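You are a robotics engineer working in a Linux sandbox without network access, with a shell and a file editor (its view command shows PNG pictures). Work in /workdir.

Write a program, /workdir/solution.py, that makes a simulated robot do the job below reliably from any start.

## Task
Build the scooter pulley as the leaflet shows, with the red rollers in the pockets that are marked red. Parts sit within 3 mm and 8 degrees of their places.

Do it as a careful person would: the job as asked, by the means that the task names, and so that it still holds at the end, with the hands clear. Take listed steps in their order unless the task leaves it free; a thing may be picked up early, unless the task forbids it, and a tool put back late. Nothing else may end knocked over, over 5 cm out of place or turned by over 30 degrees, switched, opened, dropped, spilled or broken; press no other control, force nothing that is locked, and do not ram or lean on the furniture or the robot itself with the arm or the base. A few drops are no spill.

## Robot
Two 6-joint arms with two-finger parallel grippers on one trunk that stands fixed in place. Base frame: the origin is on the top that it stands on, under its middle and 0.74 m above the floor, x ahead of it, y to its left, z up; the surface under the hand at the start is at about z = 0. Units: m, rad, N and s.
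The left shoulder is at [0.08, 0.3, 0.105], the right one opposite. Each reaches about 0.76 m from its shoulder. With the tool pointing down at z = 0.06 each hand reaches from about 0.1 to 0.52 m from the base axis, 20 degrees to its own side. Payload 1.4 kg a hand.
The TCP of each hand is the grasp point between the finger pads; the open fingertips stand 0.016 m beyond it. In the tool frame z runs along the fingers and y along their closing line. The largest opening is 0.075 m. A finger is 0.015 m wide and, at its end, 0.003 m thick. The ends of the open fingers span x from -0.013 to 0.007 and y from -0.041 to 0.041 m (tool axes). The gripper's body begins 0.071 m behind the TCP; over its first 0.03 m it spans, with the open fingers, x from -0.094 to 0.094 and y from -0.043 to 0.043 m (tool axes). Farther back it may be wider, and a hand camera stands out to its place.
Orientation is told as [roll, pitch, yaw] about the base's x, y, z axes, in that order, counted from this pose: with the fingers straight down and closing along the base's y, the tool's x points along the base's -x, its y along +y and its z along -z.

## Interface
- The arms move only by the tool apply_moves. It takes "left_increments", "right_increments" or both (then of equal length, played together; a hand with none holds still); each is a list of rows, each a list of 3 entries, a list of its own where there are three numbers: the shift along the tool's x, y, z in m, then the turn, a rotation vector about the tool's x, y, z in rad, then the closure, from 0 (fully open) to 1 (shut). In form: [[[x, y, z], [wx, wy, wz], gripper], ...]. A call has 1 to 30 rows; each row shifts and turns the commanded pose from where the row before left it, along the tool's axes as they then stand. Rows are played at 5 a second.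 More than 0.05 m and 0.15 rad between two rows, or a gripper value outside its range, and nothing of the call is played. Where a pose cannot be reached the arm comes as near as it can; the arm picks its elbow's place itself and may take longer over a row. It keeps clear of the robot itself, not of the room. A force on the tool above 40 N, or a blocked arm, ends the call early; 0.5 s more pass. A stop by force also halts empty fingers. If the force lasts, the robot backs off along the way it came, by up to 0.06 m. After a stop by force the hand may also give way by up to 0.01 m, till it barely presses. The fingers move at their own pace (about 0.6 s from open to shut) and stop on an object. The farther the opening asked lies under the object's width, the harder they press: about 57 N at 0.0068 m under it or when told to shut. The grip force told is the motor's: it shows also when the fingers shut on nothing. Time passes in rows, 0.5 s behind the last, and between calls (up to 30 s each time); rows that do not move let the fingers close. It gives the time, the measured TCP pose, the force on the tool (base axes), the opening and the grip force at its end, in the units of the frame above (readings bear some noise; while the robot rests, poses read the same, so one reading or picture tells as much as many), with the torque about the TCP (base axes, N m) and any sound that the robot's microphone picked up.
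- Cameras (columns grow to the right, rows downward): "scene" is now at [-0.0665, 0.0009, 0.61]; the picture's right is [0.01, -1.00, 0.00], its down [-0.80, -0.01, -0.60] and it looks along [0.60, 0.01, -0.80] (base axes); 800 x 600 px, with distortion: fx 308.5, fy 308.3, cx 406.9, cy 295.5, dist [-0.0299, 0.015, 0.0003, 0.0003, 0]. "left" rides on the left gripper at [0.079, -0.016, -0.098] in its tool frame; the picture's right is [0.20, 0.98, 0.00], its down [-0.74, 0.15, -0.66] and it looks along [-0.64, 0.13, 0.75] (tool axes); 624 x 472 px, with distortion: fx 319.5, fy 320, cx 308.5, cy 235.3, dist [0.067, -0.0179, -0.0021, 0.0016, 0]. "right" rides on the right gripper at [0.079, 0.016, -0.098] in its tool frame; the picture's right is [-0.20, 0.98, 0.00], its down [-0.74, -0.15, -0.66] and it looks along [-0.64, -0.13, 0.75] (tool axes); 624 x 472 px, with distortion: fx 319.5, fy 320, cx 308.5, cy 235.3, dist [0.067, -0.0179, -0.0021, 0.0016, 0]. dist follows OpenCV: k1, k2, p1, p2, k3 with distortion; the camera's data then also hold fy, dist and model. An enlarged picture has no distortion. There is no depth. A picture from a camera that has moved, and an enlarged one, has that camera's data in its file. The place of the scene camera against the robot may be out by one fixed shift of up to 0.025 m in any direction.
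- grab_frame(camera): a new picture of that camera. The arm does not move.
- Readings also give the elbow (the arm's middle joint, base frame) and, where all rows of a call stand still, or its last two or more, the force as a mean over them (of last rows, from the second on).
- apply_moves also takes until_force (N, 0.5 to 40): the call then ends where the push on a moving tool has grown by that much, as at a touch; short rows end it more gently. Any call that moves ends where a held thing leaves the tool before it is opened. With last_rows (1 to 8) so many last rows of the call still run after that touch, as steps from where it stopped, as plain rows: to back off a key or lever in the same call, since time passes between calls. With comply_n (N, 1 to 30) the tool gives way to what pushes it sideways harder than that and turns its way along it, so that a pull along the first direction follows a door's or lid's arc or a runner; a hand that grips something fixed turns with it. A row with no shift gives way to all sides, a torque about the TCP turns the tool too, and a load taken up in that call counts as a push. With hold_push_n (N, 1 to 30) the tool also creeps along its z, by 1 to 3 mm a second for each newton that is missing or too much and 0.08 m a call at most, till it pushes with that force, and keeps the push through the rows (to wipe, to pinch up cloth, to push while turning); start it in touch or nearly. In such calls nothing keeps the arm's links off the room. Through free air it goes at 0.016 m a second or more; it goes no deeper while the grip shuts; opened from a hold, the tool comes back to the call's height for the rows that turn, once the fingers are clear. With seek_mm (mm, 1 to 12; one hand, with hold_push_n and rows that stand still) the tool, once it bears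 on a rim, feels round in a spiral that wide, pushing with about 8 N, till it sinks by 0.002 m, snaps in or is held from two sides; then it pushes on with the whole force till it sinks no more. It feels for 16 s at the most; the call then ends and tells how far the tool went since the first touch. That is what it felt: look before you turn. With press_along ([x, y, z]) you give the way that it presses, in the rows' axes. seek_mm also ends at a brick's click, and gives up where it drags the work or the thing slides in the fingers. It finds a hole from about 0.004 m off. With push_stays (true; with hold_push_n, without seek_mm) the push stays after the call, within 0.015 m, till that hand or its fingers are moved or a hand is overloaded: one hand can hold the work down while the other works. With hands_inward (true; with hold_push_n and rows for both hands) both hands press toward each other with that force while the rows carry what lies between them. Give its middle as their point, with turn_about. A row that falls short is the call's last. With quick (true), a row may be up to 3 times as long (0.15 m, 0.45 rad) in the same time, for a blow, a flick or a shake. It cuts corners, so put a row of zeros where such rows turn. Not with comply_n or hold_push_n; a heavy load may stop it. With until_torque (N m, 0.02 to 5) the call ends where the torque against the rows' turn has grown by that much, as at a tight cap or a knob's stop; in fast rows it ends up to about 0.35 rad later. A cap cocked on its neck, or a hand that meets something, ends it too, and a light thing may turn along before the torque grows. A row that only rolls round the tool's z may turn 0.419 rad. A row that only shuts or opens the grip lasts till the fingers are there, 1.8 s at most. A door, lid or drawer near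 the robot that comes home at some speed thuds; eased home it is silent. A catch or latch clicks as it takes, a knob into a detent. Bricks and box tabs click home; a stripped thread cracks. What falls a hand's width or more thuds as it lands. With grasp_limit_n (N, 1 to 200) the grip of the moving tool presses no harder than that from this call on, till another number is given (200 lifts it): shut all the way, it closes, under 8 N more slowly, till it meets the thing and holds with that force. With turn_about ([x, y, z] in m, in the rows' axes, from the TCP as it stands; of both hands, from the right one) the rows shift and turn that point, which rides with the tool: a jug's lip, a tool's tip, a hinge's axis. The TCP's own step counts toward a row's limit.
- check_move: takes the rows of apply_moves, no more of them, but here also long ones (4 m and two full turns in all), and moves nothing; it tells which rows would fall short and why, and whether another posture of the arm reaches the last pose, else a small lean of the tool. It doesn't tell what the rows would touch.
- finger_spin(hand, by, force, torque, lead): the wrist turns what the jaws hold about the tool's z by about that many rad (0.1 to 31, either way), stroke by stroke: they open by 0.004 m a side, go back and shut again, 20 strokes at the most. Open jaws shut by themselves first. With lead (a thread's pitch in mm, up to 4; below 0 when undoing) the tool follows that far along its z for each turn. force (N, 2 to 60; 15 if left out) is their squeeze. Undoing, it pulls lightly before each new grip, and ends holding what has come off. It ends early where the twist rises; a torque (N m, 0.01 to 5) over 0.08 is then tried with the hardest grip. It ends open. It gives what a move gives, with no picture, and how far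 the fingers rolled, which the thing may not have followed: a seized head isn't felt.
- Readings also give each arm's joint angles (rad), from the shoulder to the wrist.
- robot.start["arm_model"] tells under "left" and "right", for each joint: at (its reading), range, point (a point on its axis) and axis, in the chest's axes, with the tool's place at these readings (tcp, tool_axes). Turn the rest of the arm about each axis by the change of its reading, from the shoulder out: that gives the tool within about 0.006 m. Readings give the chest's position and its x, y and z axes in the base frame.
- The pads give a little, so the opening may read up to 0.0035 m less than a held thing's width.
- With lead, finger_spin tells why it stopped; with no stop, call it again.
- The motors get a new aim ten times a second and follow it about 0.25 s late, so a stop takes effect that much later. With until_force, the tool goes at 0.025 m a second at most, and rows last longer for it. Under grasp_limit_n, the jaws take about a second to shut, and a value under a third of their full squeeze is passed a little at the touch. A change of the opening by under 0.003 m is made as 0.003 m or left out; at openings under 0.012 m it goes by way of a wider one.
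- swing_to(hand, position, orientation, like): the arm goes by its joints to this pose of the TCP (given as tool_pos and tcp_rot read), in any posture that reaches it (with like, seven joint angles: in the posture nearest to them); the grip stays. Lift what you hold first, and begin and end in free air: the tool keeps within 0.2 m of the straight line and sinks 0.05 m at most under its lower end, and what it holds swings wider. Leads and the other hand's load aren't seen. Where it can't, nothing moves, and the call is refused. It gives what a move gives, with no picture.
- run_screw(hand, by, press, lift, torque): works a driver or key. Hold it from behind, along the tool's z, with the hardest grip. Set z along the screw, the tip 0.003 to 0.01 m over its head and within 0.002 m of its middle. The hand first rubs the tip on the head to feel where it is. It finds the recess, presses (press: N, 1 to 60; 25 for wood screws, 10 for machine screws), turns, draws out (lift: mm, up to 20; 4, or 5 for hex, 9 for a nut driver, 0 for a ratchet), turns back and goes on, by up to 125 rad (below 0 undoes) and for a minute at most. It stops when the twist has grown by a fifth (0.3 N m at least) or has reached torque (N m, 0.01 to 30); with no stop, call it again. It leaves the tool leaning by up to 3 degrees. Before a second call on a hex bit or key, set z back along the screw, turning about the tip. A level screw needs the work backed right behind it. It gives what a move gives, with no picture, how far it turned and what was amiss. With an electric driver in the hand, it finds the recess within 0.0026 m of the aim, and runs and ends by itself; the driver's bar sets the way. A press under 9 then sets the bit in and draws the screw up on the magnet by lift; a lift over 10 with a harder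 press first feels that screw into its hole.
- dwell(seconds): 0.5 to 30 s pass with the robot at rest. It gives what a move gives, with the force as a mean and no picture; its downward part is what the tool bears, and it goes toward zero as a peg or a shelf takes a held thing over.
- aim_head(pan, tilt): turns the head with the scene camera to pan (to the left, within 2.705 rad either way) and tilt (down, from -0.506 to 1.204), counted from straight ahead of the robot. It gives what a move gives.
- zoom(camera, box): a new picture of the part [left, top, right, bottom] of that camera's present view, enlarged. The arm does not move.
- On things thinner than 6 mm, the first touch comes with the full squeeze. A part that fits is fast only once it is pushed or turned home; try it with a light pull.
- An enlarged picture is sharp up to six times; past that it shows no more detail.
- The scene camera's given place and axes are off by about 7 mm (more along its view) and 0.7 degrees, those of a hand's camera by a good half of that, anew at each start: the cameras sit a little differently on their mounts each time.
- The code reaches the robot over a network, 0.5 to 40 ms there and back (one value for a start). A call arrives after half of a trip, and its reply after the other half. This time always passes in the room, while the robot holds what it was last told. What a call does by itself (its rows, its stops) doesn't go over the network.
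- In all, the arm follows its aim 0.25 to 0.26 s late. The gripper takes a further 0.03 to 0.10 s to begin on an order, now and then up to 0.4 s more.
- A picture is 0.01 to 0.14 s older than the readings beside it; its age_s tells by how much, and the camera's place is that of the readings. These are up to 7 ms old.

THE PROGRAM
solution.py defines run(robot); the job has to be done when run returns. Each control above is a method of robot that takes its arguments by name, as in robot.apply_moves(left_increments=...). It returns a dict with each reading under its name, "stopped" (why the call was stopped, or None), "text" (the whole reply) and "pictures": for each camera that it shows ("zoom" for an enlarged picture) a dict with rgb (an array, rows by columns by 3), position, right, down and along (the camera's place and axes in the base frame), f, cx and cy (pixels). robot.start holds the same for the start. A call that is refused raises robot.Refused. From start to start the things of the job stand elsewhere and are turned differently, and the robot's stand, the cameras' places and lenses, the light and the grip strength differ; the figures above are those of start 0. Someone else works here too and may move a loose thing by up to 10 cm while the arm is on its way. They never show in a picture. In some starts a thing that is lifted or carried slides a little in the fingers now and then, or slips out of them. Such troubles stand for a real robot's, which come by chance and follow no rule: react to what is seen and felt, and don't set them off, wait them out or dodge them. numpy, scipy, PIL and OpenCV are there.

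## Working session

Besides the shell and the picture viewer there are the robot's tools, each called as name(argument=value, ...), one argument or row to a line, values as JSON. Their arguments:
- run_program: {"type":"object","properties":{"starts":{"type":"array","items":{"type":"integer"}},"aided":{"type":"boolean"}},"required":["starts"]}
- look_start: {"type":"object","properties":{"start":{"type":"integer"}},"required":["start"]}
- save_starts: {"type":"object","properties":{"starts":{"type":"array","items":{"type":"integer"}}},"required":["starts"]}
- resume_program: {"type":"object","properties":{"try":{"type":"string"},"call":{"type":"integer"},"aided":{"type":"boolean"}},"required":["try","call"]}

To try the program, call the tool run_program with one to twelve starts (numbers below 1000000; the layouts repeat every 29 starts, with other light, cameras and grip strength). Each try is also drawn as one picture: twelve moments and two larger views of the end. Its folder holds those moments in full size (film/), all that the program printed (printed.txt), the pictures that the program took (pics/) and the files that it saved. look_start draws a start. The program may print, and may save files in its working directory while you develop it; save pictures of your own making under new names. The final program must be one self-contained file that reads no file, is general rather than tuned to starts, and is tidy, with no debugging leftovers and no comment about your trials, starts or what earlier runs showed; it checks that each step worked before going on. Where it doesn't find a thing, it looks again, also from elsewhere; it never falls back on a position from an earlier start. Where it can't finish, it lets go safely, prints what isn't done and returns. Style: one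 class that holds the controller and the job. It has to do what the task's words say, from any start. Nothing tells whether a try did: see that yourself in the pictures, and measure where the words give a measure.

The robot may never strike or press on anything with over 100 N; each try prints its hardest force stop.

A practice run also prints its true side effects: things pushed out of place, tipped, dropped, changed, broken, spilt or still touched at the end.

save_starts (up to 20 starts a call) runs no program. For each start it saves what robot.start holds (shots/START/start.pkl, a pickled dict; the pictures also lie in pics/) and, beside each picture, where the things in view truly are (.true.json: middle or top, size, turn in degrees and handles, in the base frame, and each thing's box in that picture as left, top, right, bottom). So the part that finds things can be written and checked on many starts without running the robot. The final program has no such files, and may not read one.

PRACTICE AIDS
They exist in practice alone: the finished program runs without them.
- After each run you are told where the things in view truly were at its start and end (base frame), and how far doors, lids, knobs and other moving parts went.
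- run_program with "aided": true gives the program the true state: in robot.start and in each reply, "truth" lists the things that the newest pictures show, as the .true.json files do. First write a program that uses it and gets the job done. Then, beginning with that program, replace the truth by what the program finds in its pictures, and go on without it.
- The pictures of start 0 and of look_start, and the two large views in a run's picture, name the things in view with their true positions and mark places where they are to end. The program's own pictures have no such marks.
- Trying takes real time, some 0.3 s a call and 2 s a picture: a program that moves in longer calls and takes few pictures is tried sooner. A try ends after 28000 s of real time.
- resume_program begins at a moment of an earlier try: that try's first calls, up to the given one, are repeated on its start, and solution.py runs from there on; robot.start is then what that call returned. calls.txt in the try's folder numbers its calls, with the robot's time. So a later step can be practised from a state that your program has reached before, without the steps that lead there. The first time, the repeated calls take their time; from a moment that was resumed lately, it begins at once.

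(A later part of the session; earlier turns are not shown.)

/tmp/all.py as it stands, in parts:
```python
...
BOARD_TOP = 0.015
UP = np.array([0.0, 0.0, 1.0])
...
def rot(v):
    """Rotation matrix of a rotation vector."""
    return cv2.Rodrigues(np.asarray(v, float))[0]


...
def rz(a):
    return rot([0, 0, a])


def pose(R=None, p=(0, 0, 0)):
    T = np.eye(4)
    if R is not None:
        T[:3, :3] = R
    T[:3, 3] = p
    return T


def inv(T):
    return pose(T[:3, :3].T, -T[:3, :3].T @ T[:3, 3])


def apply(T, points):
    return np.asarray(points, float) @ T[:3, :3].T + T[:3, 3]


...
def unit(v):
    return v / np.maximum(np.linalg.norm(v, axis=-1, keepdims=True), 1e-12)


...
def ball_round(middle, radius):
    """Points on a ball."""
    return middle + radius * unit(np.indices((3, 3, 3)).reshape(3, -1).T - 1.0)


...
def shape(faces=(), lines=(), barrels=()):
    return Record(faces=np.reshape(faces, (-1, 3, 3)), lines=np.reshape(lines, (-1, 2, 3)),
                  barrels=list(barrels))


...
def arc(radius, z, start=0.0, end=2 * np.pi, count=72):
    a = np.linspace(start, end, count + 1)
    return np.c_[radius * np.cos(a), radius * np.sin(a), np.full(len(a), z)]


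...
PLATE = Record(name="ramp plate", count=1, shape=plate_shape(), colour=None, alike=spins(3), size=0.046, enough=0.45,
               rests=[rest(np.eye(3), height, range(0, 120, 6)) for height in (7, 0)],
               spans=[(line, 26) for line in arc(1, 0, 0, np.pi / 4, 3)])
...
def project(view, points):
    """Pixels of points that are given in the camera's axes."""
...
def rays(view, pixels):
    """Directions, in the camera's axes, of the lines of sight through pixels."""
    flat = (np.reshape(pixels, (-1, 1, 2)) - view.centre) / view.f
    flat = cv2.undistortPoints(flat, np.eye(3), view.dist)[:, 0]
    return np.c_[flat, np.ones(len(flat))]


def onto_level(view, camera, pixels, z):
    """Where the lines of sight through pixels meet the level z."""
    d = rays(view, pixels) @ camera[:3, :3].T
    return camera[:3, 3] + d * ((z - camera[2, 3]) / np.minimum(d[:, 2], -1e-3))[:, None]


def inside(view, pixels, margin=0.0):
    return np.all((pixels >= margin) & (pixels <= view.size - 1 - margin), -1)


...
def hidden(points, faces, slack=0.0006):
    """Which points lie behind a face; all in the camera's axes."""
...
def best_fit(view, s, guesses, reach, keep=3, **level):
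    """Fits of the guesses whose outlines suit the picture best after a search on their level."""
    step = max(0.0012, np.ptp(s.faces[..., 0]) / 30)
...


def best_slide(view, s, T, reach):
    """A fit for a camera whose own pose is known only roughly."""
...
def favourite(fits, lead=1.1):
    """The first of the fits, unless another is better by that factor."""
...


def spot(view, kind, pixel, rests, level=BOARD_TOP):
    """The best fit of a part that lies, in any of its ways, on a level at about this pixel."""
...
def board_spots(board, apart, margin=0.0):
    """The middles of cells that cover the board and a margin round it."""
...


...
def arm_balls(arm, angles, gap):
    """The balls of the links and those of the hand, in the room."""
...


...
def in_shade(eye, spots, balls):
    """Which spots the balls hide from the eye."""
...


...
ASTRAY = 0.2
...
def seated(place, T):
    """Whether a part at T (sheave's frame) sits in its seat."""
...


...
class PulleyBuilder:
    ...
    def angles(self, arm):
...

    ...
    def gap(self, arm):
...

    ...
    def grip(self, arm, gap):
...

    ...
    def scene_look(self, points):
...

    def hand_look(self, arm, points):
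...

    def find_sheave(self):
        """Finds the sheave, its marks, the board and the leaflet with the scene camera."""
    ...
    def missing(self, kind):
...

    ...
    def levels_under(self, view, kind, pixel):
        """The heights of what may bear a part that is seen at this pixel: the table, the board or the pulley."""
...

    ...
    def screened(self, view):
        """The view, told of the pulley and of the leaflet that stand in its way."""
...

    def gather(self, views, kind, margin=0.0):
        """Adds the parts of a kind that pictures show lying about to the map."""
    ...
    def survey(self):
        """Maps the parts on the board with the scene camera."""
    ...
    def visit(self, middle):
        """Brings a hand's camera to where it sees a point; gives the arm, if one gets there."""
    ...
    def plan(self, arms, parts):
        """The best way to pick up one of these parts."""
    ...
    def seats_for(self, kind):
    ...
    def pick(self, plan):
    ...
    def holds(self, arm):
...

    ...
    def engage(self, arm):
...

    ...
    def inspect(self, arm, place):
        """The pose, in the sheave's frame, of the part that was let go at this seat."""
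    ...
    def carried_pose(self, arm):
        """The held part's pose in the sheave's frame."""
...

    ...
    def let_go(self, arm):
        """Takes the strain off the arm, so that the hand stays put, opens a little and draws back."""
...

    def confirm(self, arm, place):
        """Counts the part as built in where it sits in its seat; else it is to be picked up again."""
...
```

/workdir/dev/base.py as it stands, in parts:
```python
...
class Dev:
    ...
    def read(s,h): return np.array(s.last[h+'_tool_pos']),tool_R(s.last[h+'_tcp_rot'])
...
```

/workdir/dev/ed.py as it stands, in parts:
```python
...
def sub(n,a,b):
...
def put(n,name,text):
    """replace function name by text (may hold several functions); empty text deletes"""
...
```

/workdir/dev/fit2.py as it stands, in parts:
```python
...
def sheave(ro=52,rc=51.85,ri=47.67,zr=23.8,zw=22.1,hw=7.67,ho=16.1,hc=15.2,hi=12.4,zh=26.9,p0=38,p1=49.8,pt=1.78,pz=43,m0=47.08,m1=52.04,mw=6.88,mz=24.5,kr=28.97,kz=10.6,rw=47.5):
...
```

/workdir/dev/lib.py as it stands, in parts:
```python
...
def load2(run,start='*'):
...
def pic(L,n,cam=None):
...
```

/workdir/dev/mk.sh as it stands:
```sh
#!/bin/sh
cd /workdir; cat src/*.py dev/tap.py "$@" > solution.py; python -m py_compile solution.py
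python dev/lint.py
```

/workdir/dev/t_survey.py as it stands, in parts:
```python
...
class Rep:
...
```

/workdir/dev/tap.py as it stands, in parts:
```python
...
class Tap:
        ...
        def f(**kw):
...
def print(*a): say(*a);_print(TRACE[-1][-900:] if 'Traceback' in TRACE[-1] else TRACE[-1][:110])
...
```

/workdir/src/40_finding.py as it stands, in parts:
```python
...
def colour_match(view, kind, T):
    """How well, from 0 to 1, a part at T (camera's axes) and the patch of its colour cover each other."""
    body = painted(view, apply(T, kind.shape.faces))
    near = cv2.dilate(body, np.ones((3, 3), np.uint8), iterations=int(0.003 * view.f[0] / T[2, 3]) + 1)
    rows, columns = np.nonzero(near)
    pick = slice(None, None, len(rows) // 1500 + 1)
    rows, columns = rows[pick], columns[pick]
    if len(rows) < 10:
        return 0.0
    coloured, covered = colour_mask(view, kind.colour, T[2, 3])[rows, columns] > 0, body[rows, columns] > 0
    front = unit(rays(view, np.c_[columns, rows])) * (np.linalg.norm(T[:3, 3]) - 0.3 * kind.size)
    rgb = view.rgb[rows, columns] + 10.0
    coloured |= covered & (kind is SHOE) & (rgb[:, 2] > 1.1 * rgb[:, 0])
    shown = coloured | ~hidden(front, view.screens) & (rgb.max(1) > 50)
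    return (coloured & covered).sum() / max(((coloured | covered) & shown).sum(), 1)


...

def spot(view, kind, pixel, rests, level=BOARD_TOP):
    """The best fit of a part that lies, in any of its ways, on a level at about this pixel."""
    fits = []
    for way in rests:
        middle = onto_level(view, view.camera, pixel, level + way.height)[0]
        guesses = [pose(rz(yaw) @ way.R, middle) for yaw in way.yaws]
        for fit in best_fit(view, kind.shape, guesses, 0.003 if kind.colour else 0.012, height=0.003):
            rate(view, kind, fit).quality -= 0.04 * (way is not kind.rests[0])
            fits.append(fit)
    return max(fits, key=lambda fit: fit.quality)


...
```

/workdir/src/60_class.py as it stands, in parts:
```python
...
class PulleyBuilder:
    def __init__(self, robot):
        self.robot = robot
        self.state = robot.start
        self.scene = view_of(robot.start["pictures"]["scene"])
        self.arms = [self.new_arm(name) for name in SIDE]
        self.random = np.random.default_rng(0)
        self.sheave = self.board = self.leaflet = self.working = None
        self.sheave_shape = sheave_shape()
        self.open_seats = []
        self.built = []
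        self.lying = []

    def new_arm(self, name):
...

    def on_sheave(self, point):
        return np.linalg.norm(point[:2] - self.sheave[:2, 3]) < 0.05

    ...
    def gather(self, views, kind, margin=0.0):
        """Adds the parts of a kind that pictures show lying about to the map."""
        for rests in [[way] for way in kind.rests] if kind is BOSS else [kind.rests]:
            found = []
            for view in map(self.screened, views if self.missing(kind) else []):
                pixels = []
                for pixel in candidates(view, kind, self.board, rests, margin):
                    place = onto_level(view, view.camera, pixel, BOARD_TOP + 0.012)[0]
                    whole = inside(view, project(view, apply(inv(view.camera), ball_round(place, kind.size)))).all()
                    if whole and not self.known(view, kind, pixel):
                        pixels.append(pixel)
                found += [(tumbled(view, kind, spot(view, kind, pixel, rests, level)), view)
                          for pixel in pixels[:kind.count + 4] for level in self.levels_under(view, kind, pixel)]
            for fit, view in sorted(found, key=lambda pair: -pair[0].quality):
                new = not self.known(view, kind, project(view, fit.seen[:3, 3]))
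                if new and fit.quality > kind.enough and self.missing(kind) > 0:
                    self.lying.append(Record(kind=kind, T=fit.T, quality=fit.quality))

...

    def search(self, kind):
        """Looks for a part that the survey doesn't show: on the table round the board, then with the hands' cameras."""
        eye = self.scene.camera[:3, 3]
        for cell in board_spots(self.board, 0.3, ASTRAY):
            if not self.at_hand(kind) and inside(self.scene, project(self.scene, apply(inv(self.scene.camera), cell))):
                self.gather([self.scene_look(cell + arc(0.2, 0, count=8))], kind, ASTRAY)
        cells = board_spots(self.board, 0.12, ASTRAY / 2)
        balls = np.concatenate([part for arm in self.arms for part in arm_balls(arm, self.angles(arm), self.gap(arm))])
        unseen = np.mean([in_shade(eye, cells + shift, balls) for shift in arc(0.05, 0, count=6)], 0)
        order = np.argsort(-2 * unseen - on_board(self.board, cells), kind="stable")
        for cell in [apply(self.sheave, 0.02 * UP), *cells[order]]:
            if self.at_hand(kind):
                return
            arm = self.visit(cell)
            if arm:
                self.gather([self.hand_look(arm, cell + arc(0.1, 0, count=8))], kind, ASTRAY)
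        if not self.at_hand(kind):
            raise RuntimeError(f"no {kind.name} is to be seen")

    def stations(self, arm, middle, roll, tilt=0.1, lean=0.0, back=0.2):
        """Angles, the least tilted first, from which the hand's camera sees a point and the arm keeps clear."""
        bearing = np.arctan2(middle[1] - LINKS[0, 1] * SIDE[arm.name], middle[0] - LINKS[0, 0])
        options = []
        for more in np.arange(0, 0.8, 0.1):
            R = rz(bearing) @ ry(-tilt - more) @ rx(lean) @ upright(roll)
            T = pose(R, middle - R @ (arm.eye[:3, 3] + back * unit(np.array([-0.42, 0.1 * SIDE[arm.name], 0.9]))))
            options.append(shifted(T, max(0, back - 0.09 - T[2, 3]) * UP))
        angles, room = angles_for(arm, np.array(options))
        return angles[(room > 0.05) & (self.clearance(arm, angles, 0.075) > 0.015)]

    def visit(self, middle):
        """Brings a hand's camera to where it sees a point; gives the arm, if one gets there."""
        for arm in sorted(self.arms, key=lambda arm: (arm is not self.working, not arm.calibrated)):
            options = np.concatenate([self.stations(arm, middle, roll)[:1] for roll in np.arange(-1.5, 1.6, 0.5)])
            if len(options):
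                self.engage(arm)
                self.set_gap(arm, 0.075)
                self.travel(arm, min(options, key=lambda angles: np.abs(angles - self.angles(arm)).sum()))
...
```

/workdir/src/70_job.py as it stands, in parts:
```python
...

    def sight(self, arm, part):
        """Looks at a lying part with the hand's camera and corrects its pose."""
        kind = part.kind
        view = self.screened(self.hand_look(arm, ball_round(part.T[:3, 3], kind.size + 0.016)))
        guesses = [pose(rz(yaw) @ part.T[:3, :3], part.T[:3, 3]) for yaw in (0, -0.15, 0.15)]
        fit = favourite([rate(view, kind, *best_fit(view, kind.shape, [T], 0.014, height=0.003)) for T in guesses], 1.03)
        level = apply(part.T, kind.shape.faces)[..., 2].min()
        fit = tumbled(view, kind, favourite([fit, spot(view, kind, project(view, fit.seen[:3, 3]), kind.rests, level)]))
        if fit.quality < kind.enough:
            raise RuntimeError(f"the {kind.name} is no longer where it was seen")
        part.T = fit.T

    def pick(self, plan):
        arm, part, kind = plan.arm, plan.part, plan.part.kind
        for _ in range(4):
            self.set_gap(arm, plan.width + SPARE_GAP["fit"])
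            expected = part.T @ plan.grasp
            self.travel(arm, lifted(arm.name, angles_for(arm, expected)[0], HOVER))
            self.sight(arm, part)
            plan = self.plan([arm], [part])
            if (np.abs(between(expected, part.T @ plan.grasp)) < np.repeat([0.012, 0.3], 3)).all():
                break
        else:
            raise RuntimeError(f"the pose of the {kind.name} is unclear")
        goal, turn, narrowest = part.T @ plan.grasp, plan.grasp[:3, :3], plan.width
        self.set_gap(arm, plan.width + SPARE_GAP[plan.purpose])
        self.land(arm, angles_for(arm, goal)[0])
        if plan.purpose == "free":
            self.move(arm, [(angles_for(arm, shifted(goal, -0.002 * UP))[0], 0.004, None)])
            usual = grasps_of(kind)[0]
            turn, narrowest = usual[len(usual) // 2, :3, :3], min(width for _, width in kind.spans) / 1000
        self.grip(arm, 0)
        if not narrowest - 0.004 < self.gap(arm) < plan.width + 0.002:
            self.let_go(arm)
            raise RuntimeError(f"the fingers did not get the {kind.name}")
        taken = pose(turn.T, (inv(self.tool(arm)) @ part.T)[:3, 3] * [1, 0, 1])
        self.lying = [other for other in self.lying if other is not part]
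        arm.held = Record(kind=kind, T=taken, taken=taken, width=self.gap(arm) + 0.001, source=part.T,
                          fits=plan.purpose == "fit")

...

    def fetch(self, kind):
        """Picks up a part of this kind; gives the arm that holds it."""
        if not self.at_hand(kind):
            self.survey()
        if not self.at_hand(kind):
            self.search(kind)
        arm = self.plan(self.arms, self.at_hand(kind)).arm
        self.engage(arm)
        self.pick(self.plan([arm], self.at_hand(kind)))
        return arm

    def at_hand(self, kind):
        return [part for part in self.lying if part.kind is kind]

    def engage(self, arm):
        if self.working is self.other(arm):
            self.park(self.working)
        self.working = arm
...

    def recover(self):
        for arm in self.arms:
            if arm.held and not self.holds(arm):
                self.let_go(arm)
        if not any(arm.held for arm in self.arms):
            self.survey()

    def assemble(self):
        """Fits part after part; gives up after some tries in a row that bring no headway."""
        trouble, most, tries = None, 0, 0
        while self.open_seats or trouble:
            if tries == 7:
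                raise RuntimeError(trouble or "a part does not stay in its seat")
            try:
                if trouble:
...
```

View /workdir/pics/m.png

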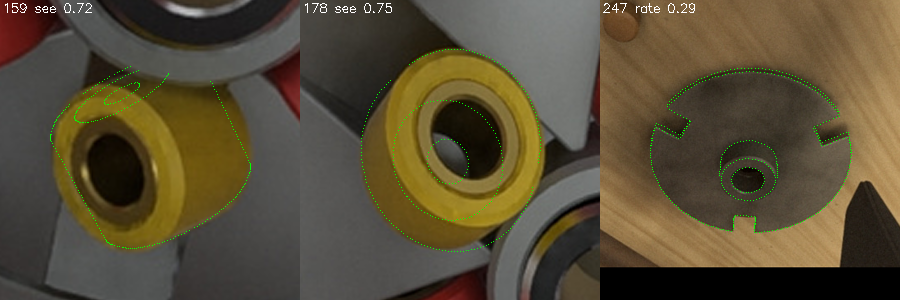

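```bash
cd /workdir && PYTHONPATH=dev python - <<'E'
from ed import *
put(40,'tumbled','''
def tumbled(view, kind, fit, level):
    """The fit, or a better one of the part lying askew on that level."""
    tilts = [rot(axis) for tilt in (0.17, 0.45) for axis in arc(tilt, 0, count=7)[1:]]
    for turns in (tilts if kind is PLATE else [*tilts, *Rotation.random(90, 0).as_matrix()], tilts, tilts):
        if not 0.3 * kind.enough < fit.quality < 0.65:
            break
        guesses, pixel = [], project(view, fit.seen[:3, 3])
        for R in [np.eye(3), *turns] @ fit.T[:3, :3]:
            guesses.append(pose(R, onto_level(view, view.camera, pixel, level - (kind.shape.faces @ R[2]).min())[0]))
        fits = best_fit(view, kind.shape, guesses, 0.004, keep=len(guesses) // 15 + 3, height=0.002, tilt=0.2)
        fit, before = favourite([fit] + [rate(view, kind, other) for other in fits]), fit
        if fit is before:
            break
    return fit
''')
sub(40,"0.003 if kind.colour else 0.012, height=0.003)","0.003 if kind.colour else 0.012, height=0.002)")
sub(40,"def spot(view, kind, pixel, rests, level=BOARD_TOP):","def spot(view, kind, pixel, rests, level):")
sub(40,'''    front = unit(rays(view, np.c_[columns, rows])) * (np.linalg.norm(T[:3, 3]) - 0.3 * kind.size)
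    rgb = view.rgb[rows, columns] + 10.0
''','''    sight, rgb = unit(rays(view, np.c_[columns, rows])), view.rgb[rows, columns] + 10.0
    maybe_hidden, surely_hidden = (hidden(sight * (np.linalg.norm(T[:3, 3]) - share * kind.size), view.screens)
                                   for share in (0.3, 1.1))
''')
sub(40,'''    shown = coloured | ~hidden(front, view.screens) & (rgb.max(1) > 50)
    return (coloured & covered).sum() / max(((coloured | covered) & shown).sum(), 1)
''','''    shown = coloured | ~maybe_hidden & (rgb.max(1) > 50)
    return ((coloured & covered) * (1 - 0.5 * surely_hidden)).sum() / max(((coloured | covered) & shown).sum(), 1)
''')
sub(60,'''    def on_sheave(''','''    def identify(self, view, kind, pixel, rests):
        """The best fit of a part at this pixel. The pulley's own edges flatter a grey part that is fitted on it."""
        fits = []
        for level in self.levels_under(view, kind, pixel):
            fits.append(tumbled(view, kind, spot(view, kind, pixel, rests, level), level))
            fits[-1].quality -= 0.12 * (kind.colour is None and self.on_sheave(fits[-1].T[:3, 3]))
        return favourite(fits, 1)

    def on_sheave(''')
sub(60,'''                found += [(tumbled(view, kind, spot(view, kind, pixel, rests, level)), view)
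                          for pixel in pixels[:kind.count + 4] for level in self.levels_under(view, kind, pixel)]
''','''                found += [(self.identify(view, kind, pixel, rests), view) for pixel in pixels[:kind.count + 4]]
''')
sub(60,'''        self.lying = []
        views =''','''        self.lying = [part for part in self.lying if self.on_sheave(part.T[:3, 3])]
        views =''')
put(60,'search','''
    def search(self, kind):
        """Looks for parts that aren't on the map: on the board and round it, then with the hands' cameras.

        While one of the kind is at hand, the hands look only at the pulley, where a stray part would be in the way.
        """
        if self.working:
            self.survey()
        for cell in board_spots(self.board, 0.3, ASTRAY):
            if self.missing(kind) and inside(self.scene, project(self.scene, apply(inv(self.scene.camera), cell))):
                self.gather([self.scene_look(cell + arc(0.2, 0, count=8))], kind, ASTRAY)
        if self.missing(kind) and kind.colour is None and self.lost_at is not None:
            self.comb(kind, self.lost_at)
        cells = board_spots(self.board, 0.12, ASTRAY / 2)
        balls = np.concatenate([part for arm in self.arms for part in arm_balls(arm, self.angles(arm), self.gap(arm))])
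        unseen = np.mean([in_shade(self.scene.camera[:3, 3], cells + shift, balls) for shift in arc(0.05, 0, count=6)], 0)
        far = np.linalg.norm(cells - (self.sheave[:3, 3] if self.lost_at is None else self.lost_at), axis=1)
        for k, cell in enumerate([apply(self.sheave, 0.02 * UP), *cells[np.argsort(far - 0.3 * unseen)]]):
            if not self.missing(kind) or k and self.at_hand(kind):
                return
            arm = self.visit(cell)
            if arm:
                self.gather([self.hand_look(arm, cell + arc(0.1, 0, count=8))], kind, ASTRAY)
        if not self.at_hand(kind):
            raise RuntimeError(f"no {kind.name} is to be seen")

    def comb(self, kind, middle):
        """Looks closely for a grey part round the point where it was lost; on the pulley it doesn't stand out."""
        arm = self.visit(middle)
        if arm:
            view = self.screened(self.hand_look(arm, ball_round(middle, kind.size + 0.05)))
            spots = middle + np.r_[[0 * UP], arc(0.02, 0, count=6)[1:], arc(0.04, 0, count=12)[1:]]
            fit = favourite([self.identify(view, kind, pixel, kind.rests)
                             for pixel in project(view, apply(inv(view.camera), spots))], 1)
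            if fit.quality > kind.enough:
                self.lying.append(Record(kind=kind, T=fit.T))
''')
sub(60,"self.sheave = self.board = self.leaflet = self.working = None","self.sheave = self.board = self.leaflet = self.working = self.lost_at = None")
put(70,'sight','''
    def sight(self, arm, part):
        """Looks at a lying part with the hand's camera and corrects its pose."""
        kind = part.kind
        view = self.screened(self.hand_look(arm, ball_round(part.T[:3, 3], kind.size + 0.016)))
        guesses = [pose(rz(yaw) @ part.T[:3, :3], part.T[:3, 3]) for yaw in (0, -0.15, 0.15)]
        fit = favourite([rate(view, kind, *best_fit(view, kind.shape, [T], 0.014, height=0.003)) for T in guesses], 1.03)
        fit = favourite([fit, self.identify(view, kind, project(view, fit.seen[:3, 3]), kind.rests)])
        if fit.quality < kind.enough:
            self.forget(part)
            raise RuntimeError(f"the {kind.name} is no longer where it was seen")
        part.T = fit.T

    def forget(self, part):
        self.lying = [other for other in self.lying if other is not part]
        self.lost_at = part.T[:3, 3]
''')
sub(70,'''        self.grip(arm, 0)
        if not narrowest''','''        self.grip(arm, 0)
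        self.forget(part)
        if not narrowest''')
sub(70,'''        self.lying = [other for other in self.lying if other is not part]
        arm.held =''','''        arm.held =''')
put(70,'fetch','''
    def fetch(self, kind):
        """Picks up a part of this kind; gives the arm that holds it."""
        if self.missing(kind):
            self.search(kind)
        parts = self.at_hand(kind)
        try:
            arm = self.plan(self.arms, parts).arm
        except RuntimeError:
            arm = self.visit(parts[0].T[:3, 3])
            if arm:
                self.sight(arm, parts[0])
            arm = self.plan(self.arms, parts).arm
        self.engage(arm)
        self.pick(self.plan([arm], parts))
        return arm
''')
put(70,'at_hand','''
    def at_hand(self, kind):
        """The parts of a kind to choose from; those that lie on the pulley have to go first."""
        parts = [part for part in self.lying if part.kind is kind]
        return [part for part in parts if self.on_sheave(part.T[:3, 3])] or parts
''')
put(70,'recover','''
    def recover(self):
        """Takes stock after a setback. A part that was lost over a seat may have fallen into it."""
        for arm in self.arms:
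            if arm.held and not self.holds(arm):
                seats, at = self.seats_for(arm.held.kind), self.carried_pose(arm)[:3, 3]
                self.lost_at = apply(self.sheave, np.minimum(at, [1, 1, 0.036]))
                self.let_go(arm)
                for place in seats:
                    if np.linalg.norm(at[:2] - place.T[:2, 3]) < 0.01:
                        self.confirm(arm, place)
        if not any(arm.held for arm in self.arms):
            self.survey()
''')
E
dev/mk.sh; python dev/t_resurvey.py 19 15 201 2; python dev/t_resurvey.py 19 11 183 2;  python dev/t_resurvey.py 19 13 204 3
for f in runs/019*/trace.txt; do grep -m1 "seat " $f | sed 's/.*\] 0\.[0-9]* //' ; done | tr '\n' ' '
cat > /tmp/a.py <<'E'
import sys;sys.argv[1:]=[]
exec(open('/workdir/dev/t_survey.py').read())
for st in (5,6,7,8,10,11,12,14):
    L,F=load2(19,st);r=Rep(L);b=PulleyBuilder(r);b.find_sheave();S=b.sheave;o=[]
    for n in [n for n,e in enumerate(L[:45]) if e['name']=='zoom' and e['kw']['camera']=='left'][:6]:
        v=pic(L,n);f=best_slide(v,b.sheave_shape,S,.06);v.camera=S@inv(f.seen);b.sheave=S;b.hand_look=lambda *a:v
        Q=[];_r=rate
        def rate(*a): f=_r(*a);Q.append(f);return f
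        try: T=b.inspect(None,b.open_seats[0]);s=seated(b.open_seats[0],T)
        except RuntimeError: s=False
        rate=_r;o.append(f'{Q[0].quality:.2f}/{max(q.quality for q in Q):.2f}'+'S'*int(s) if Q else '-')
    print(st,*o)
E
python /tmp/a.py
```

```text
4s
yellow roller 0.72 [50.9995 35.7383  9.3962] tilt 20.0
   fit left inf w 14.0 tip 0.0 0s
   relay right 17.9 w 18.0 tip -2.0 0s
   free left 8.8 w 20.5 tip -3.0 1s
8s
yellow roller 0.91 [-26.3301 -12.5812  10.7828] tilt 50.0
   fit left inf w 14.0 tip 0.8 0s
   relay left inf w 18.0 tip -1.0 0s
   free left inf w 21.8 tip -3.0 1s
6s
ramp plate 0.73 [  71.8015 -203.9917   10.0662] tilt 11.0
   fit left 2.0 w 26.0 tip 7.8 0s
   relay left 6.9 w 26.0 tip 8.1 0s
[0.74 0.75 0.71 0.77]  [0.74 0.69 0.75 0.69]  [0.73 0.73 0.69 0.66]  [0.65 0.62 0.6  0.61]  [0.71 0.71 0.72 0.61]  [0.75 0.7  0.75 0.76]  [0.68 0.69 0.68 0.66]  [0.75 0.75 0.77 0.7 ]  [0.69 0.72 0.66 0.58]  [0.71 0.72 0.75 0.69]  [0.7  0.65 0.69 0.61]  [0.81 0.82 0.71 0.8 ]  5 0.29/0.35 0.36/0.39 0.23/0.35 0.31/0.34 0.32/0.38 0.25/0.36
6 0.33/0.37 0.32/0.39 0.22/0.35 0.40/0.43 0.27/0.37 -
7 0.32/0.37 0.35/0.40 0.17/0.33 0.31/0.36 0.33/0.39 0.22/0.35
8 0.33/0.39 0.33/0.41 0.28/0.37 0.30/0.36 0.33/0.41 0.22/0.38
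10 0.30/0.38 0.33/0.38 0.21/0.34 0.36/0.40 0.27/0.38 -
11 0.33/0.38 0.35/0.41 0.21/0.35 0.33/0.37 0.32/0.41 0.23/0.37
12 0.38/0.41 0.37/0.41 0.25/0.36 0.34/0.36 0.31/0.38 0.24/0.36
14 0.35/0.39 0.37/0.40 0.25/0.36 0.34/0.36 0.29/0.37 0.24/0.35
```

```bash
cd /workdir && ls && wc -l src/*.py && cat dev/mk.sh
```

```text
__pycache__
bak
dev
pics
runs
shots
solution.py
src
start0
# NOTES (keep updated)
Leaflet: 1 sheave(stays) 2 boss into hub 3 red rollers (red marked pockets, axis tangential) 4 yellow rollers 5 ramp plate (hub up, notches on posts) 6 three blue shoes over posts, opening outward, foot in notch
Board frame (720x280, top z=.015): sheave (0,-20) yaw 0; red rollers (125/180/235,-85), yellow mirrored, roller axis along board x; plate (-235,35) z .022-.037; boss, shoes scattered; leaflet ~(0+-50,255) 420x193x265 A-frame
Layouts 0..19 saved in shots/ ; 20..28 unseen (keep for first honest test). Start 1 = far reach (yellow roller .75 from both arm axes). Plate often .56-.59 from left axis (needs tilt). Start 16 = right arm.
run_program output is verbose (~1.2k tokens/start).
Dev layout: src/NN_*.py are pieces concatenated into solution.py; dev/lib.py (draw, shape_fit), dev/base.py (Dev class for experiments), dev/mont.py (montage)
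Arm (canonical a1..a6): axis at (.06,+-.3), shoulder +.02, z=.105; upper (0,0,.264); fore (.245,0,.06); W=j5+(0,0,-.074); TCP=W+(-.044,0,-.1663). q_read=[s*a1,a2,0,a3+pi/2,a4+pi/2,pi/2+-a5,+-a6]; a4<=-.035 limits vertical reach (r<=.505 at z=.03, .435 at z=.12)
A row out of reach ENDS the call (key 'left hand out of reach, ...' in reply, stopped=None) and rebases the command. Stiction ~+-2mm (up to 9mm z at far reach). joint readings/tcp_rot rounded to 0.1deg; apply_moves gives no pictures.
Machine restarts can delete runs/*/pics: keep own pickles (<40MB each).
    22 src/00_header.py
    80 src/10_geometry.py
    87 src/15_arm.py
    66 src/20_shapes.py
   107 src/25_parts.py
   212 src/30_vision.py
   218 src/40_finding.py
   201 src/50_room.py
   140 src/55_grasps.py
   535 src/60_class.py
   348 src/70_job.py
  2016 total
#!/bin/sh
cd /workdir; cat src/*.py dev/tap.py "$@" > solution.py; python -m py_compile solution.py
python dev/lint.py
```

```bash
cd /workdir && cat src/70_job.py
```

```text
    # ------------------------------------------------------------ picking

    def sight(self, arm, part):
        """Looks at a lying part with the hand's camera and corrects its pose."""
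        kind = part.kind
        view = self.screened(self.hand_look(arm, ball_round(part.T[:3, 3], kind.size + 0.016)))
        guesses = [pose(rz(yaw) @ part.T[:3, :3], part.T[:3, 3]) for yaw in (0, -0.15, 0.15)]
        fit = favourite([rate(view, kind, *best_fit(view, kind.shape, [T], 0.014, height=0.003)) for T in guesses], 1.03)
        fit = favourite([fit, self.identify(view, kind, project(view, fit.seen[:3, 3]), kind.rests)])
        if fit.quality < kind.enough:
            self.forget(part)
            raise RuntimeError(f"the {kind.name} is no longer where it was seen")
        part.T = fit.T

    def forget(self, part):
        self.lying = [other for other in self.lying if other is not part]
        self.lost_at = part.T[:3, 3]

    def pick(self, plan):
        arm, part, kind = plan.arm, plan.part, plan.part.kind
        for _ in range(4):
            self.set_gap(arm, plan.width + SPARE_GAP["fit"])
            expected = part.T @ plan.grasp
            self.travel(arm, lifted(arm.name, angles_for(arm, expected)[0], HOVER))
            self.sight(arm, part)
            plan = self.plan([arm], [part])
            if (np.abs(between(expected, part.T @ plan.grasp)) < np.repeat([0.012, 0.3], 3)).all():
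                break
        else:
            raise RuntimeError(f"the pose of the {kind.name} is unclear")
        goal, turn, narrowest = part.T @ plan.grasp, plan.grasp[:3, :3], plan.width
        self.set_gap(arm, plan.width + SPARE_GAP[plan.purpose])
        self.land(arm, angles_for(arm, goal)[0])
        if plan.purpose == "free":
            self.move(arm, [(angles_for(arm, shifted(goal, -0.002 * UP))[0], 0.004, None)])
            usual = grasps_of(kind)[0]
            turn, narrowest = usual[len(usual) // 2, :3, :3], min(width for _, width in kind.spans) / 1000
        self.grip(arm, 0)
        self.forget(part)
        if not narrowest - 0.004 < self.gap(arm) < plan.width + 0.002:
            self.let_go(arm)
            raise RuntimeError(f"the fingers did not get the {kind.name}")
        taken = pose(turn.T, (inv(self.tool(arm)) @ part.T)[:3, 3] * [1, 0, 1])
        arm.held = Record(kind=kind, T=taken, taken=taken, width=self.gap(arm) + 0.001, source=part.T,
                          fits=plan.purpose == "fit")

    def holds(self, arm):
        return self.gap(arm) > 0.009

    def check_grip(self, arm):
        held = arm.held
        if not self.holds(arm):
            raise RuntimeError(f"the fingers have lost the {held.kind.name}")
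        if held.fits and abs(self.gap(arm) - held.width) > 0.003:
            held.fits = False
            raise RuntimeError(f"the {held.kind.name} has turned in the fingers")

    def fetch(self, kind):
        """Picks up a part of this kind; gives the arm that holds it."""
        if self.missing(kind):
            self.search(kind)
        parts = self.at_hand(kind)
        try:
            arm = self.plan(self.arms, parts).arm
        except RuntimeError:
            arm = self.visit(parts[0].T[:3, 3])
            if arm:
                self.sight(arm, parts[0])
            arm = self.plan(self.arms, parts).arm
        self.engage(arm)
        self.pick(self.plan([arm], parts))
        return arm

    def at_hand(self, kind):
        """The parts of a kind to choose from; those that lie on the pulley have to go first."""
        parts = [part for part in self.lying if part.kind is kind]
        return [part for part in parts if self.on_sheave(part.T[:3, 3])] or parts

    def engage(self, arm):
        if self.working is self.other(arm):
            self.park(self.working)
        self.working = arm
        if not arm.calibrated:
            self.calibrate(arm)

    # ------------------------------------------------------------ measuring at the sheave

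    def see_load(self, arm, view):
        """Measures the held part, which may have slid or turned in the plane between the fingers.

        A shoe is a little nearer than it looks, as its edges are rounded.
        """
        held, flat = arm.held, pose(rx(np.pi / 2))
        view = Record(**{**vars(view), "camera": flat @ arm.eye})
        T, spreads = flat @ held.taken, dict(shift=0.0015, height=0.0004, tilt=0.012, yaw=0.04)
        guesses = [pose(rz(turn) @ T[:3, :3], T[:3, 3]) for turn in np.arange(-0.45, 0.46, 0.075)]
        fits = [fit_in_room(view, held.kind.shape, T, level_prior(T, **spreads))]
        fits += best_fit(view, held.kind.shape, [T] if held.kind.shape is RED.shape else guesses, 0.009, **spreads)
        kept, slid = fits[0], favourite([rate(view, held.kind, fit) for fit in fits])
        if slid is not kept and slid.quality > held.kind.enough:
            held.taken, kept = inv(flat) @ slid.T, slid
        nearer = 0.0015 * (held.kind is SHOE) * unit(arm.eye[:3, 3] * [1, 0, 1])
        held.T = shifted(inv(flat) @ kept.T, nearer)
        return kept

    def see_sheave(self, view, covers=()):
        """Corrects the poses of the sheave and of the plate on it; the parts built in and the covers hide some of them."""
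        whole = joined(self.sheave_shape, *self.solids([*self.built, *covers]))
        level = levelled(self.sheave, BOARD_TOP)
        fit, = best_fit(view, whole, [level], 0.007, tilt=0.01, yaw=0.05)
        if fit.share < 0.55:
            fit = max(fit, best_slide(view, whole, level, 0.02), key=lambda f: f.share)
        if fit.share < 0.4:
            raise RuntimeError("the sheave is no longer where it was seen")
        self.sheave, plate = fit.T, self.plate()
        others = [part for part in self.built if part is not plate]
        view.screens = np.r_[view.screens, apply(fit.seen, joined(self.sheave_shape, *self.solids(others)).faces)]
        if plate:
            covered = joined(PLATE.shape, *[moved(inv(plate.T), solid) for solid in self.solids(covers)])
            guesses = [self.sheave @ levelled(plate.T, PLATE_HEIGHT) @ pose(rz(yaw)) for yaw in (0, -0.035, 0.035)]
            fits = [fit_in_room(view, covered, T, level_prior(T, 0.002, 0.0003, 0.01, 0.03), 0.0008) for T in guesses]
            best = favourite([rate(view, PLATE, fit) for fit in fits], 1.02)
            plate.T = inv(self.sheave) @ best.T
            view.screens = np.r_[view.screens, apply(best.seen, PLATE.shape.faces)]
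        return fit

    def look_in_hand(self, arm):
        """Measures the held part and the sheave in one picture."""
        self.check_grip(arm)
        held = arm.held
        load = ball_round(apply(self.tool(arm), held.T[:3, 3]), held.kind.size + 0.005)
        view = self.hand_look(arm, np.r_[apply(self.sheave, arc(0.054, 0.024, count=12)), load])
        seen = self.see_load(arm, self.screened(view)).seen
        view.screens = np.r_[view.screens, apply(seen, held.kind.shape.faces)]
        self.see_sheave(view)

    def inspect(self, arm, place):
        """The pose, in the sheave's frame, of the part that was let go at this seat."""
        kind = place.kind
        view = self.hand_look(arm, apply(self.sheave, np.r_[arc(0.056, 0.02, count=12), arc(0.053, 0.048, count=12)]))
        self.see_sheave(view, [Record(kind=kind, T=place.home)])
        home = self.sheave @ place.home
        spreads = dict(shift=place.play[0], height=place.play[1], tilt=0.003 if kind is BOSS else 0.03, yaw=0.05)
        guesses = [shifted(home, height * UP) for height in np.arange(0, place.entry - place.home[2, 3] + 0.002, 0.002)]
        fits = [fit_in_room(view, kind.shape, home, level_prior(home, **spreads))]
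        fit = favourite([rate(view, kind, fit) for fit in fits + best_fit(view, kind.shape, guesses, 0.005, **spreads)])
        if fit.quality < 0.8 * kind.enough:
            raise RuntimeError(f"the {kind.name} is not at its seat")
        return inv(self.sheave) @ fit.T

    # ------------------------------------------------------------ placing

    def choose_seat(self, arm):
        """The seat for the held part, and the part's pose over it in the sheave's frame."""
        kind = arm.held.kind
        seats = self.seats_for(kind)
        cost = self.place_costs(arm, kind, seats, inv(arm.held.T)[None], arm.held.width)[0]
        cost += self.detour(arm, self.place_poses(kind, seats, inv(arm.held.T)[None], lambda s: s.entry))[0] * (100 if self.on_posts(arm) else 0.3)
        j, k = np.unravel_index(np.argmin(cost), cost.shape)
        return (seats[j], seats[j].T @ kind.alike[k]) if arm.held.fits and cost[j, k] < np.inf else (None, None)

    def on_posts(self, arm):
        """Whether the hand holds the plate down between the posts."""
        x, y, z = self.carried_pose(arm)[:3, 3]
        return arm.held.kind is PLATE and np.hypot(x, y) < 0.008 and z < 0.04

    def over(self, arm, place, target, at):
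        """The angles that hold the part at a point given in the seat's axes."""
        T = self.sheave @ shifted(target, place.axes[:3, :3] @ at)
        angles, room = angles_for(arm, T @ inv(arm.held.T))
        if room < 0:
            raise RuntimeError(f"the {arm.held.kind.name} can't be brought to its seat as it is held")
        return angles

    def carried_pose(self, arm):
        """The held part's pose in the sheave's frame."""
        return inv(self.sheave) @ self.tool(arm) @ arm.held.T

    def lower(self, arm, place, target):
        """Sinks the part into its seat, with a few newtons at most; whether it went in."""
        if place.kind is SHOE:
            return self.slide_down(arm, place, target)
        for beyond in (0, 0.003, 0.006):
            self.move(arm, [(self.over(arm, place, target, (place.release - beyond) * UP), 0.005, None)])
            self.look_in_hand(arm)
            if self.carried_pose(arm)[2, 3] < place.caught:
                return True
        return False

    def slide_down(self, arm, place, target):
        """Sinks a shoe with its back leaning on the post.

        It also leans toward the plate's notch, more so each time that its foot comes to bear on the plate:
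        that turns the post to the notch. A plate that lies too far out is drawn back with the foot.
        """
        def go(*points):
            self.move(arm, [(self.over(arm, place, target, at), 0.004, None) for at in points])

        go(0.0465 * UP)
        notch = notch_offset(self.plate().T, place)[1]
        side = notch + np.clip(0.8 * notch, -0.001, 0.001)
        for attempt in range(5):
            lean = [0.006 + 0.0005 * attempt, np.clip(side, -0.004, 0.004)]
            go([*lean, 0.0435])
            for beyond in (0.001, 0.004, 0.007):
                go([*lean, place.release - beyond])
                self.look_in_hand(arm)
                _, aside, height = off_seat(place, target, self.carried_pose(arm))[:3]
                if height < place.caught or height > 0.047:
                    return height < place.caught
                if self.plate().T[:3, 2] @ place.axes[:3, 0] > 0.018:
                    break
            outward, notch = notch_offset(self.plate().T, place)
            side += np.clip(1.2 * (notch - aside), -0.0009, 0.0009)
            if outward > 0.0005:
                lean[0] = 0.0005
            go([*lean, 0.037 - beyond], [*lean, 0.0435])
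        return False

    def insert(self, arm, place, target):
        """Lines the held part up just over its seat till the picture agrees, and sinks it in; whether that worked."""
        plate, entry, pushes = place.kind is PLATE, place.entry * UP, 0
        if not self.on_posts(arm):
            self.carry(arm, raised(arm.name, self.over(arm, place, target, entry), 0.027 if plate else 0.014))
        self.look_in_hand(arm)
        if plate and not self.on_posts(arm):
            self.land(arm, raised(arm.name, self.over(arm, place, target, entry), 0.019), hop=0.008)
        for attempt in range(14):
            self.land(arm, self.over(arm, place, target, entry), 0.0004 + 0.7 * place.slack[1], 0.007 if plate else 0.013)
            self.look_in_hand(arm)
            miss = off_seat(place, target, shifted(self.carried_pose(arm), -entry))
            if (np.abs(miss) < place.slack * (1 + attempt / 10)).all():
                if plate or self.lower(arm, place, target):
                    return True
                pushes += 1
            if pushes == (2 if place.kind is SHOE else 5):
                break
        return self.on_posts(arm)

    def let_go(self, arm):
        """Takes the strain off the arm, so that the hand stays put, opens a little and draws back."""
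        self.move(arm, [(self.angles(arm), 0.01, None)])
        self.grip(arm, self.gap(arm) + 0.006)
        arm.held = None
        self.move(arm, [(raised(arm.name, self.angles(arm), HOVER), 0.012, None)])

    def confirm(self, arm, place):
        """Counts the part as built in where it sits in its seat; else it is to be picked up again."""
        self.grip(arm, 0.07)
        part = Record(kind=place.kind, T=self.inspect(arm, place), seat=place)
        self.open_seats = [s for s in self.open_seats if s is not place]
        self.built.append(part)
        if not seated(place, part.T):
            self.reopen(part)
        plate = self.plate()
        if part is plate and not all(notch_fits(plate.T, s) for s in self.seats_for(SHOE)):
            self.reopen(plate)

    def reopen(self, part):
        self.built = [other for other in self.built if other is not part]
        self.open_seats.append(part.seat)
        self.lying.append(Record(kind=part.kind, T=self.sheave @ part.T))

    def set_down(self, arm):
        """Puts the held part on the board."""
        kind, T = arm.held.kind, self.resting_pose(arm)
        self.carry(arm, raised(arm.name, angles_for(arm, T @ inv(arm.held.T))[0], 0.012))
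        self.check_grip(arm)
        self.see_load(arm, self.hand_look(arm, ball_round(apply(self.tool(arm), arm.held.T[:3, 3]), kind.size + 0.015)))
        self.move(arm, [(angles_for(arm, shifted(T, -0.001 * UP) @ inv(arm.held.T))[0], 0.006, None)])
        self.lying.append(Record(kind=kind, T=pose(T[:3, :3], np.r_[apply(self.tool(arm), arm.held.T[:3, 3])[:2], T[2, 3]])))
        self.let_go(arm)

    # ------------------------------------------------------------ the job

    def advance(self):
        """Fits the next part. One that doesn't go in is set down; if it is a shoe, the plate is lined up anew."""
        kind = next(kind for kind in KINDS if self.seats_for(kind))
        arm = next((arm for arm in self.arms if arm.held), None) or self.fetch(kind)
        place, target = self.choose_seat(arm)
        if place is None:
            self.set_down(arm)
        elif self.insert(arm, place, target):
            self.let_go(arm)
            self.confirm(arm, place)
        else:
            print(f"Setback: the {place.kind.name} does not go into its seat")
            self.set_down(arm)
            if place.kind is SHOE:
                self.reopen(self.plate())

    def review(self):
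        """Looks the finished pulley over; a shoe that has ridden up is to be fitted again."""
        arm = self.visit(apply(self.sheave, 0.02 * UP))
        for part in [part for part in self.built if part.kind is SHOE]:
            part.T = self.inspect(arm, part.seat)
            if not seated(part.seat, part.T):
                self.reopen(part)

    def recover(self):
        """Takes stock after a setback. A part that was lost over a seat may have fallen into it."""
        for arm in self.arms:
            if arm.held and not self.holds(arm):
                seats, at = self.seats_for(arm.held.kind), self.carried_pose(arm)[:3, 3]
                self.lost_at = apply(self.sheave, np.minimum(at, [1, 1, 0.036]))
                self.let_go(arm)
                for place in seats:
                    if np.linalg.norm(at[:2] - place.T[:2, 3]) < 0.01:
                        self.confirm(arm, place)
        if not any(arm.held for arm in self.arms):
            self.survey()

    def assemble(self):
        """Fits part after part; gives up after some tries in a row that bring no headway."""
        trouble, most, tries = None, 0, 0
        while self.open_seats or trouble:
            if tries == 7:
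                raise RuntimeError(trouble or "a part does not stay in its seat")
            try:
                if trouble:
                    self.recover()
                trouble = None
                if self.open_seats:
                    self.advance()
                if not self.open_seats:
                    self.review()
            except (RuntimeError, self.robot.Refused) as setback:
                trouble = setback
                print("Setback:", setback)
            most, tries = (len(self.built), 0) if len(self.built) > most else (most, tries + 1)

    def build(self):
        try:
            self.find_sheave()
            self.survey()
            self.assemble()
            print("The pulley is built.")
        except (RuntimeError, self.robot.Refused) as trouble:
            print("Stopped:", trouble)
            print("Not done:", ", ".join(s.kind.name for s in self.open_seats))
        for arm in self.arms:
            if arm.held:
                self.set_down(arm)
        self.park_both()


def run(robot):
    PulleyBuilder(robot).build()
```

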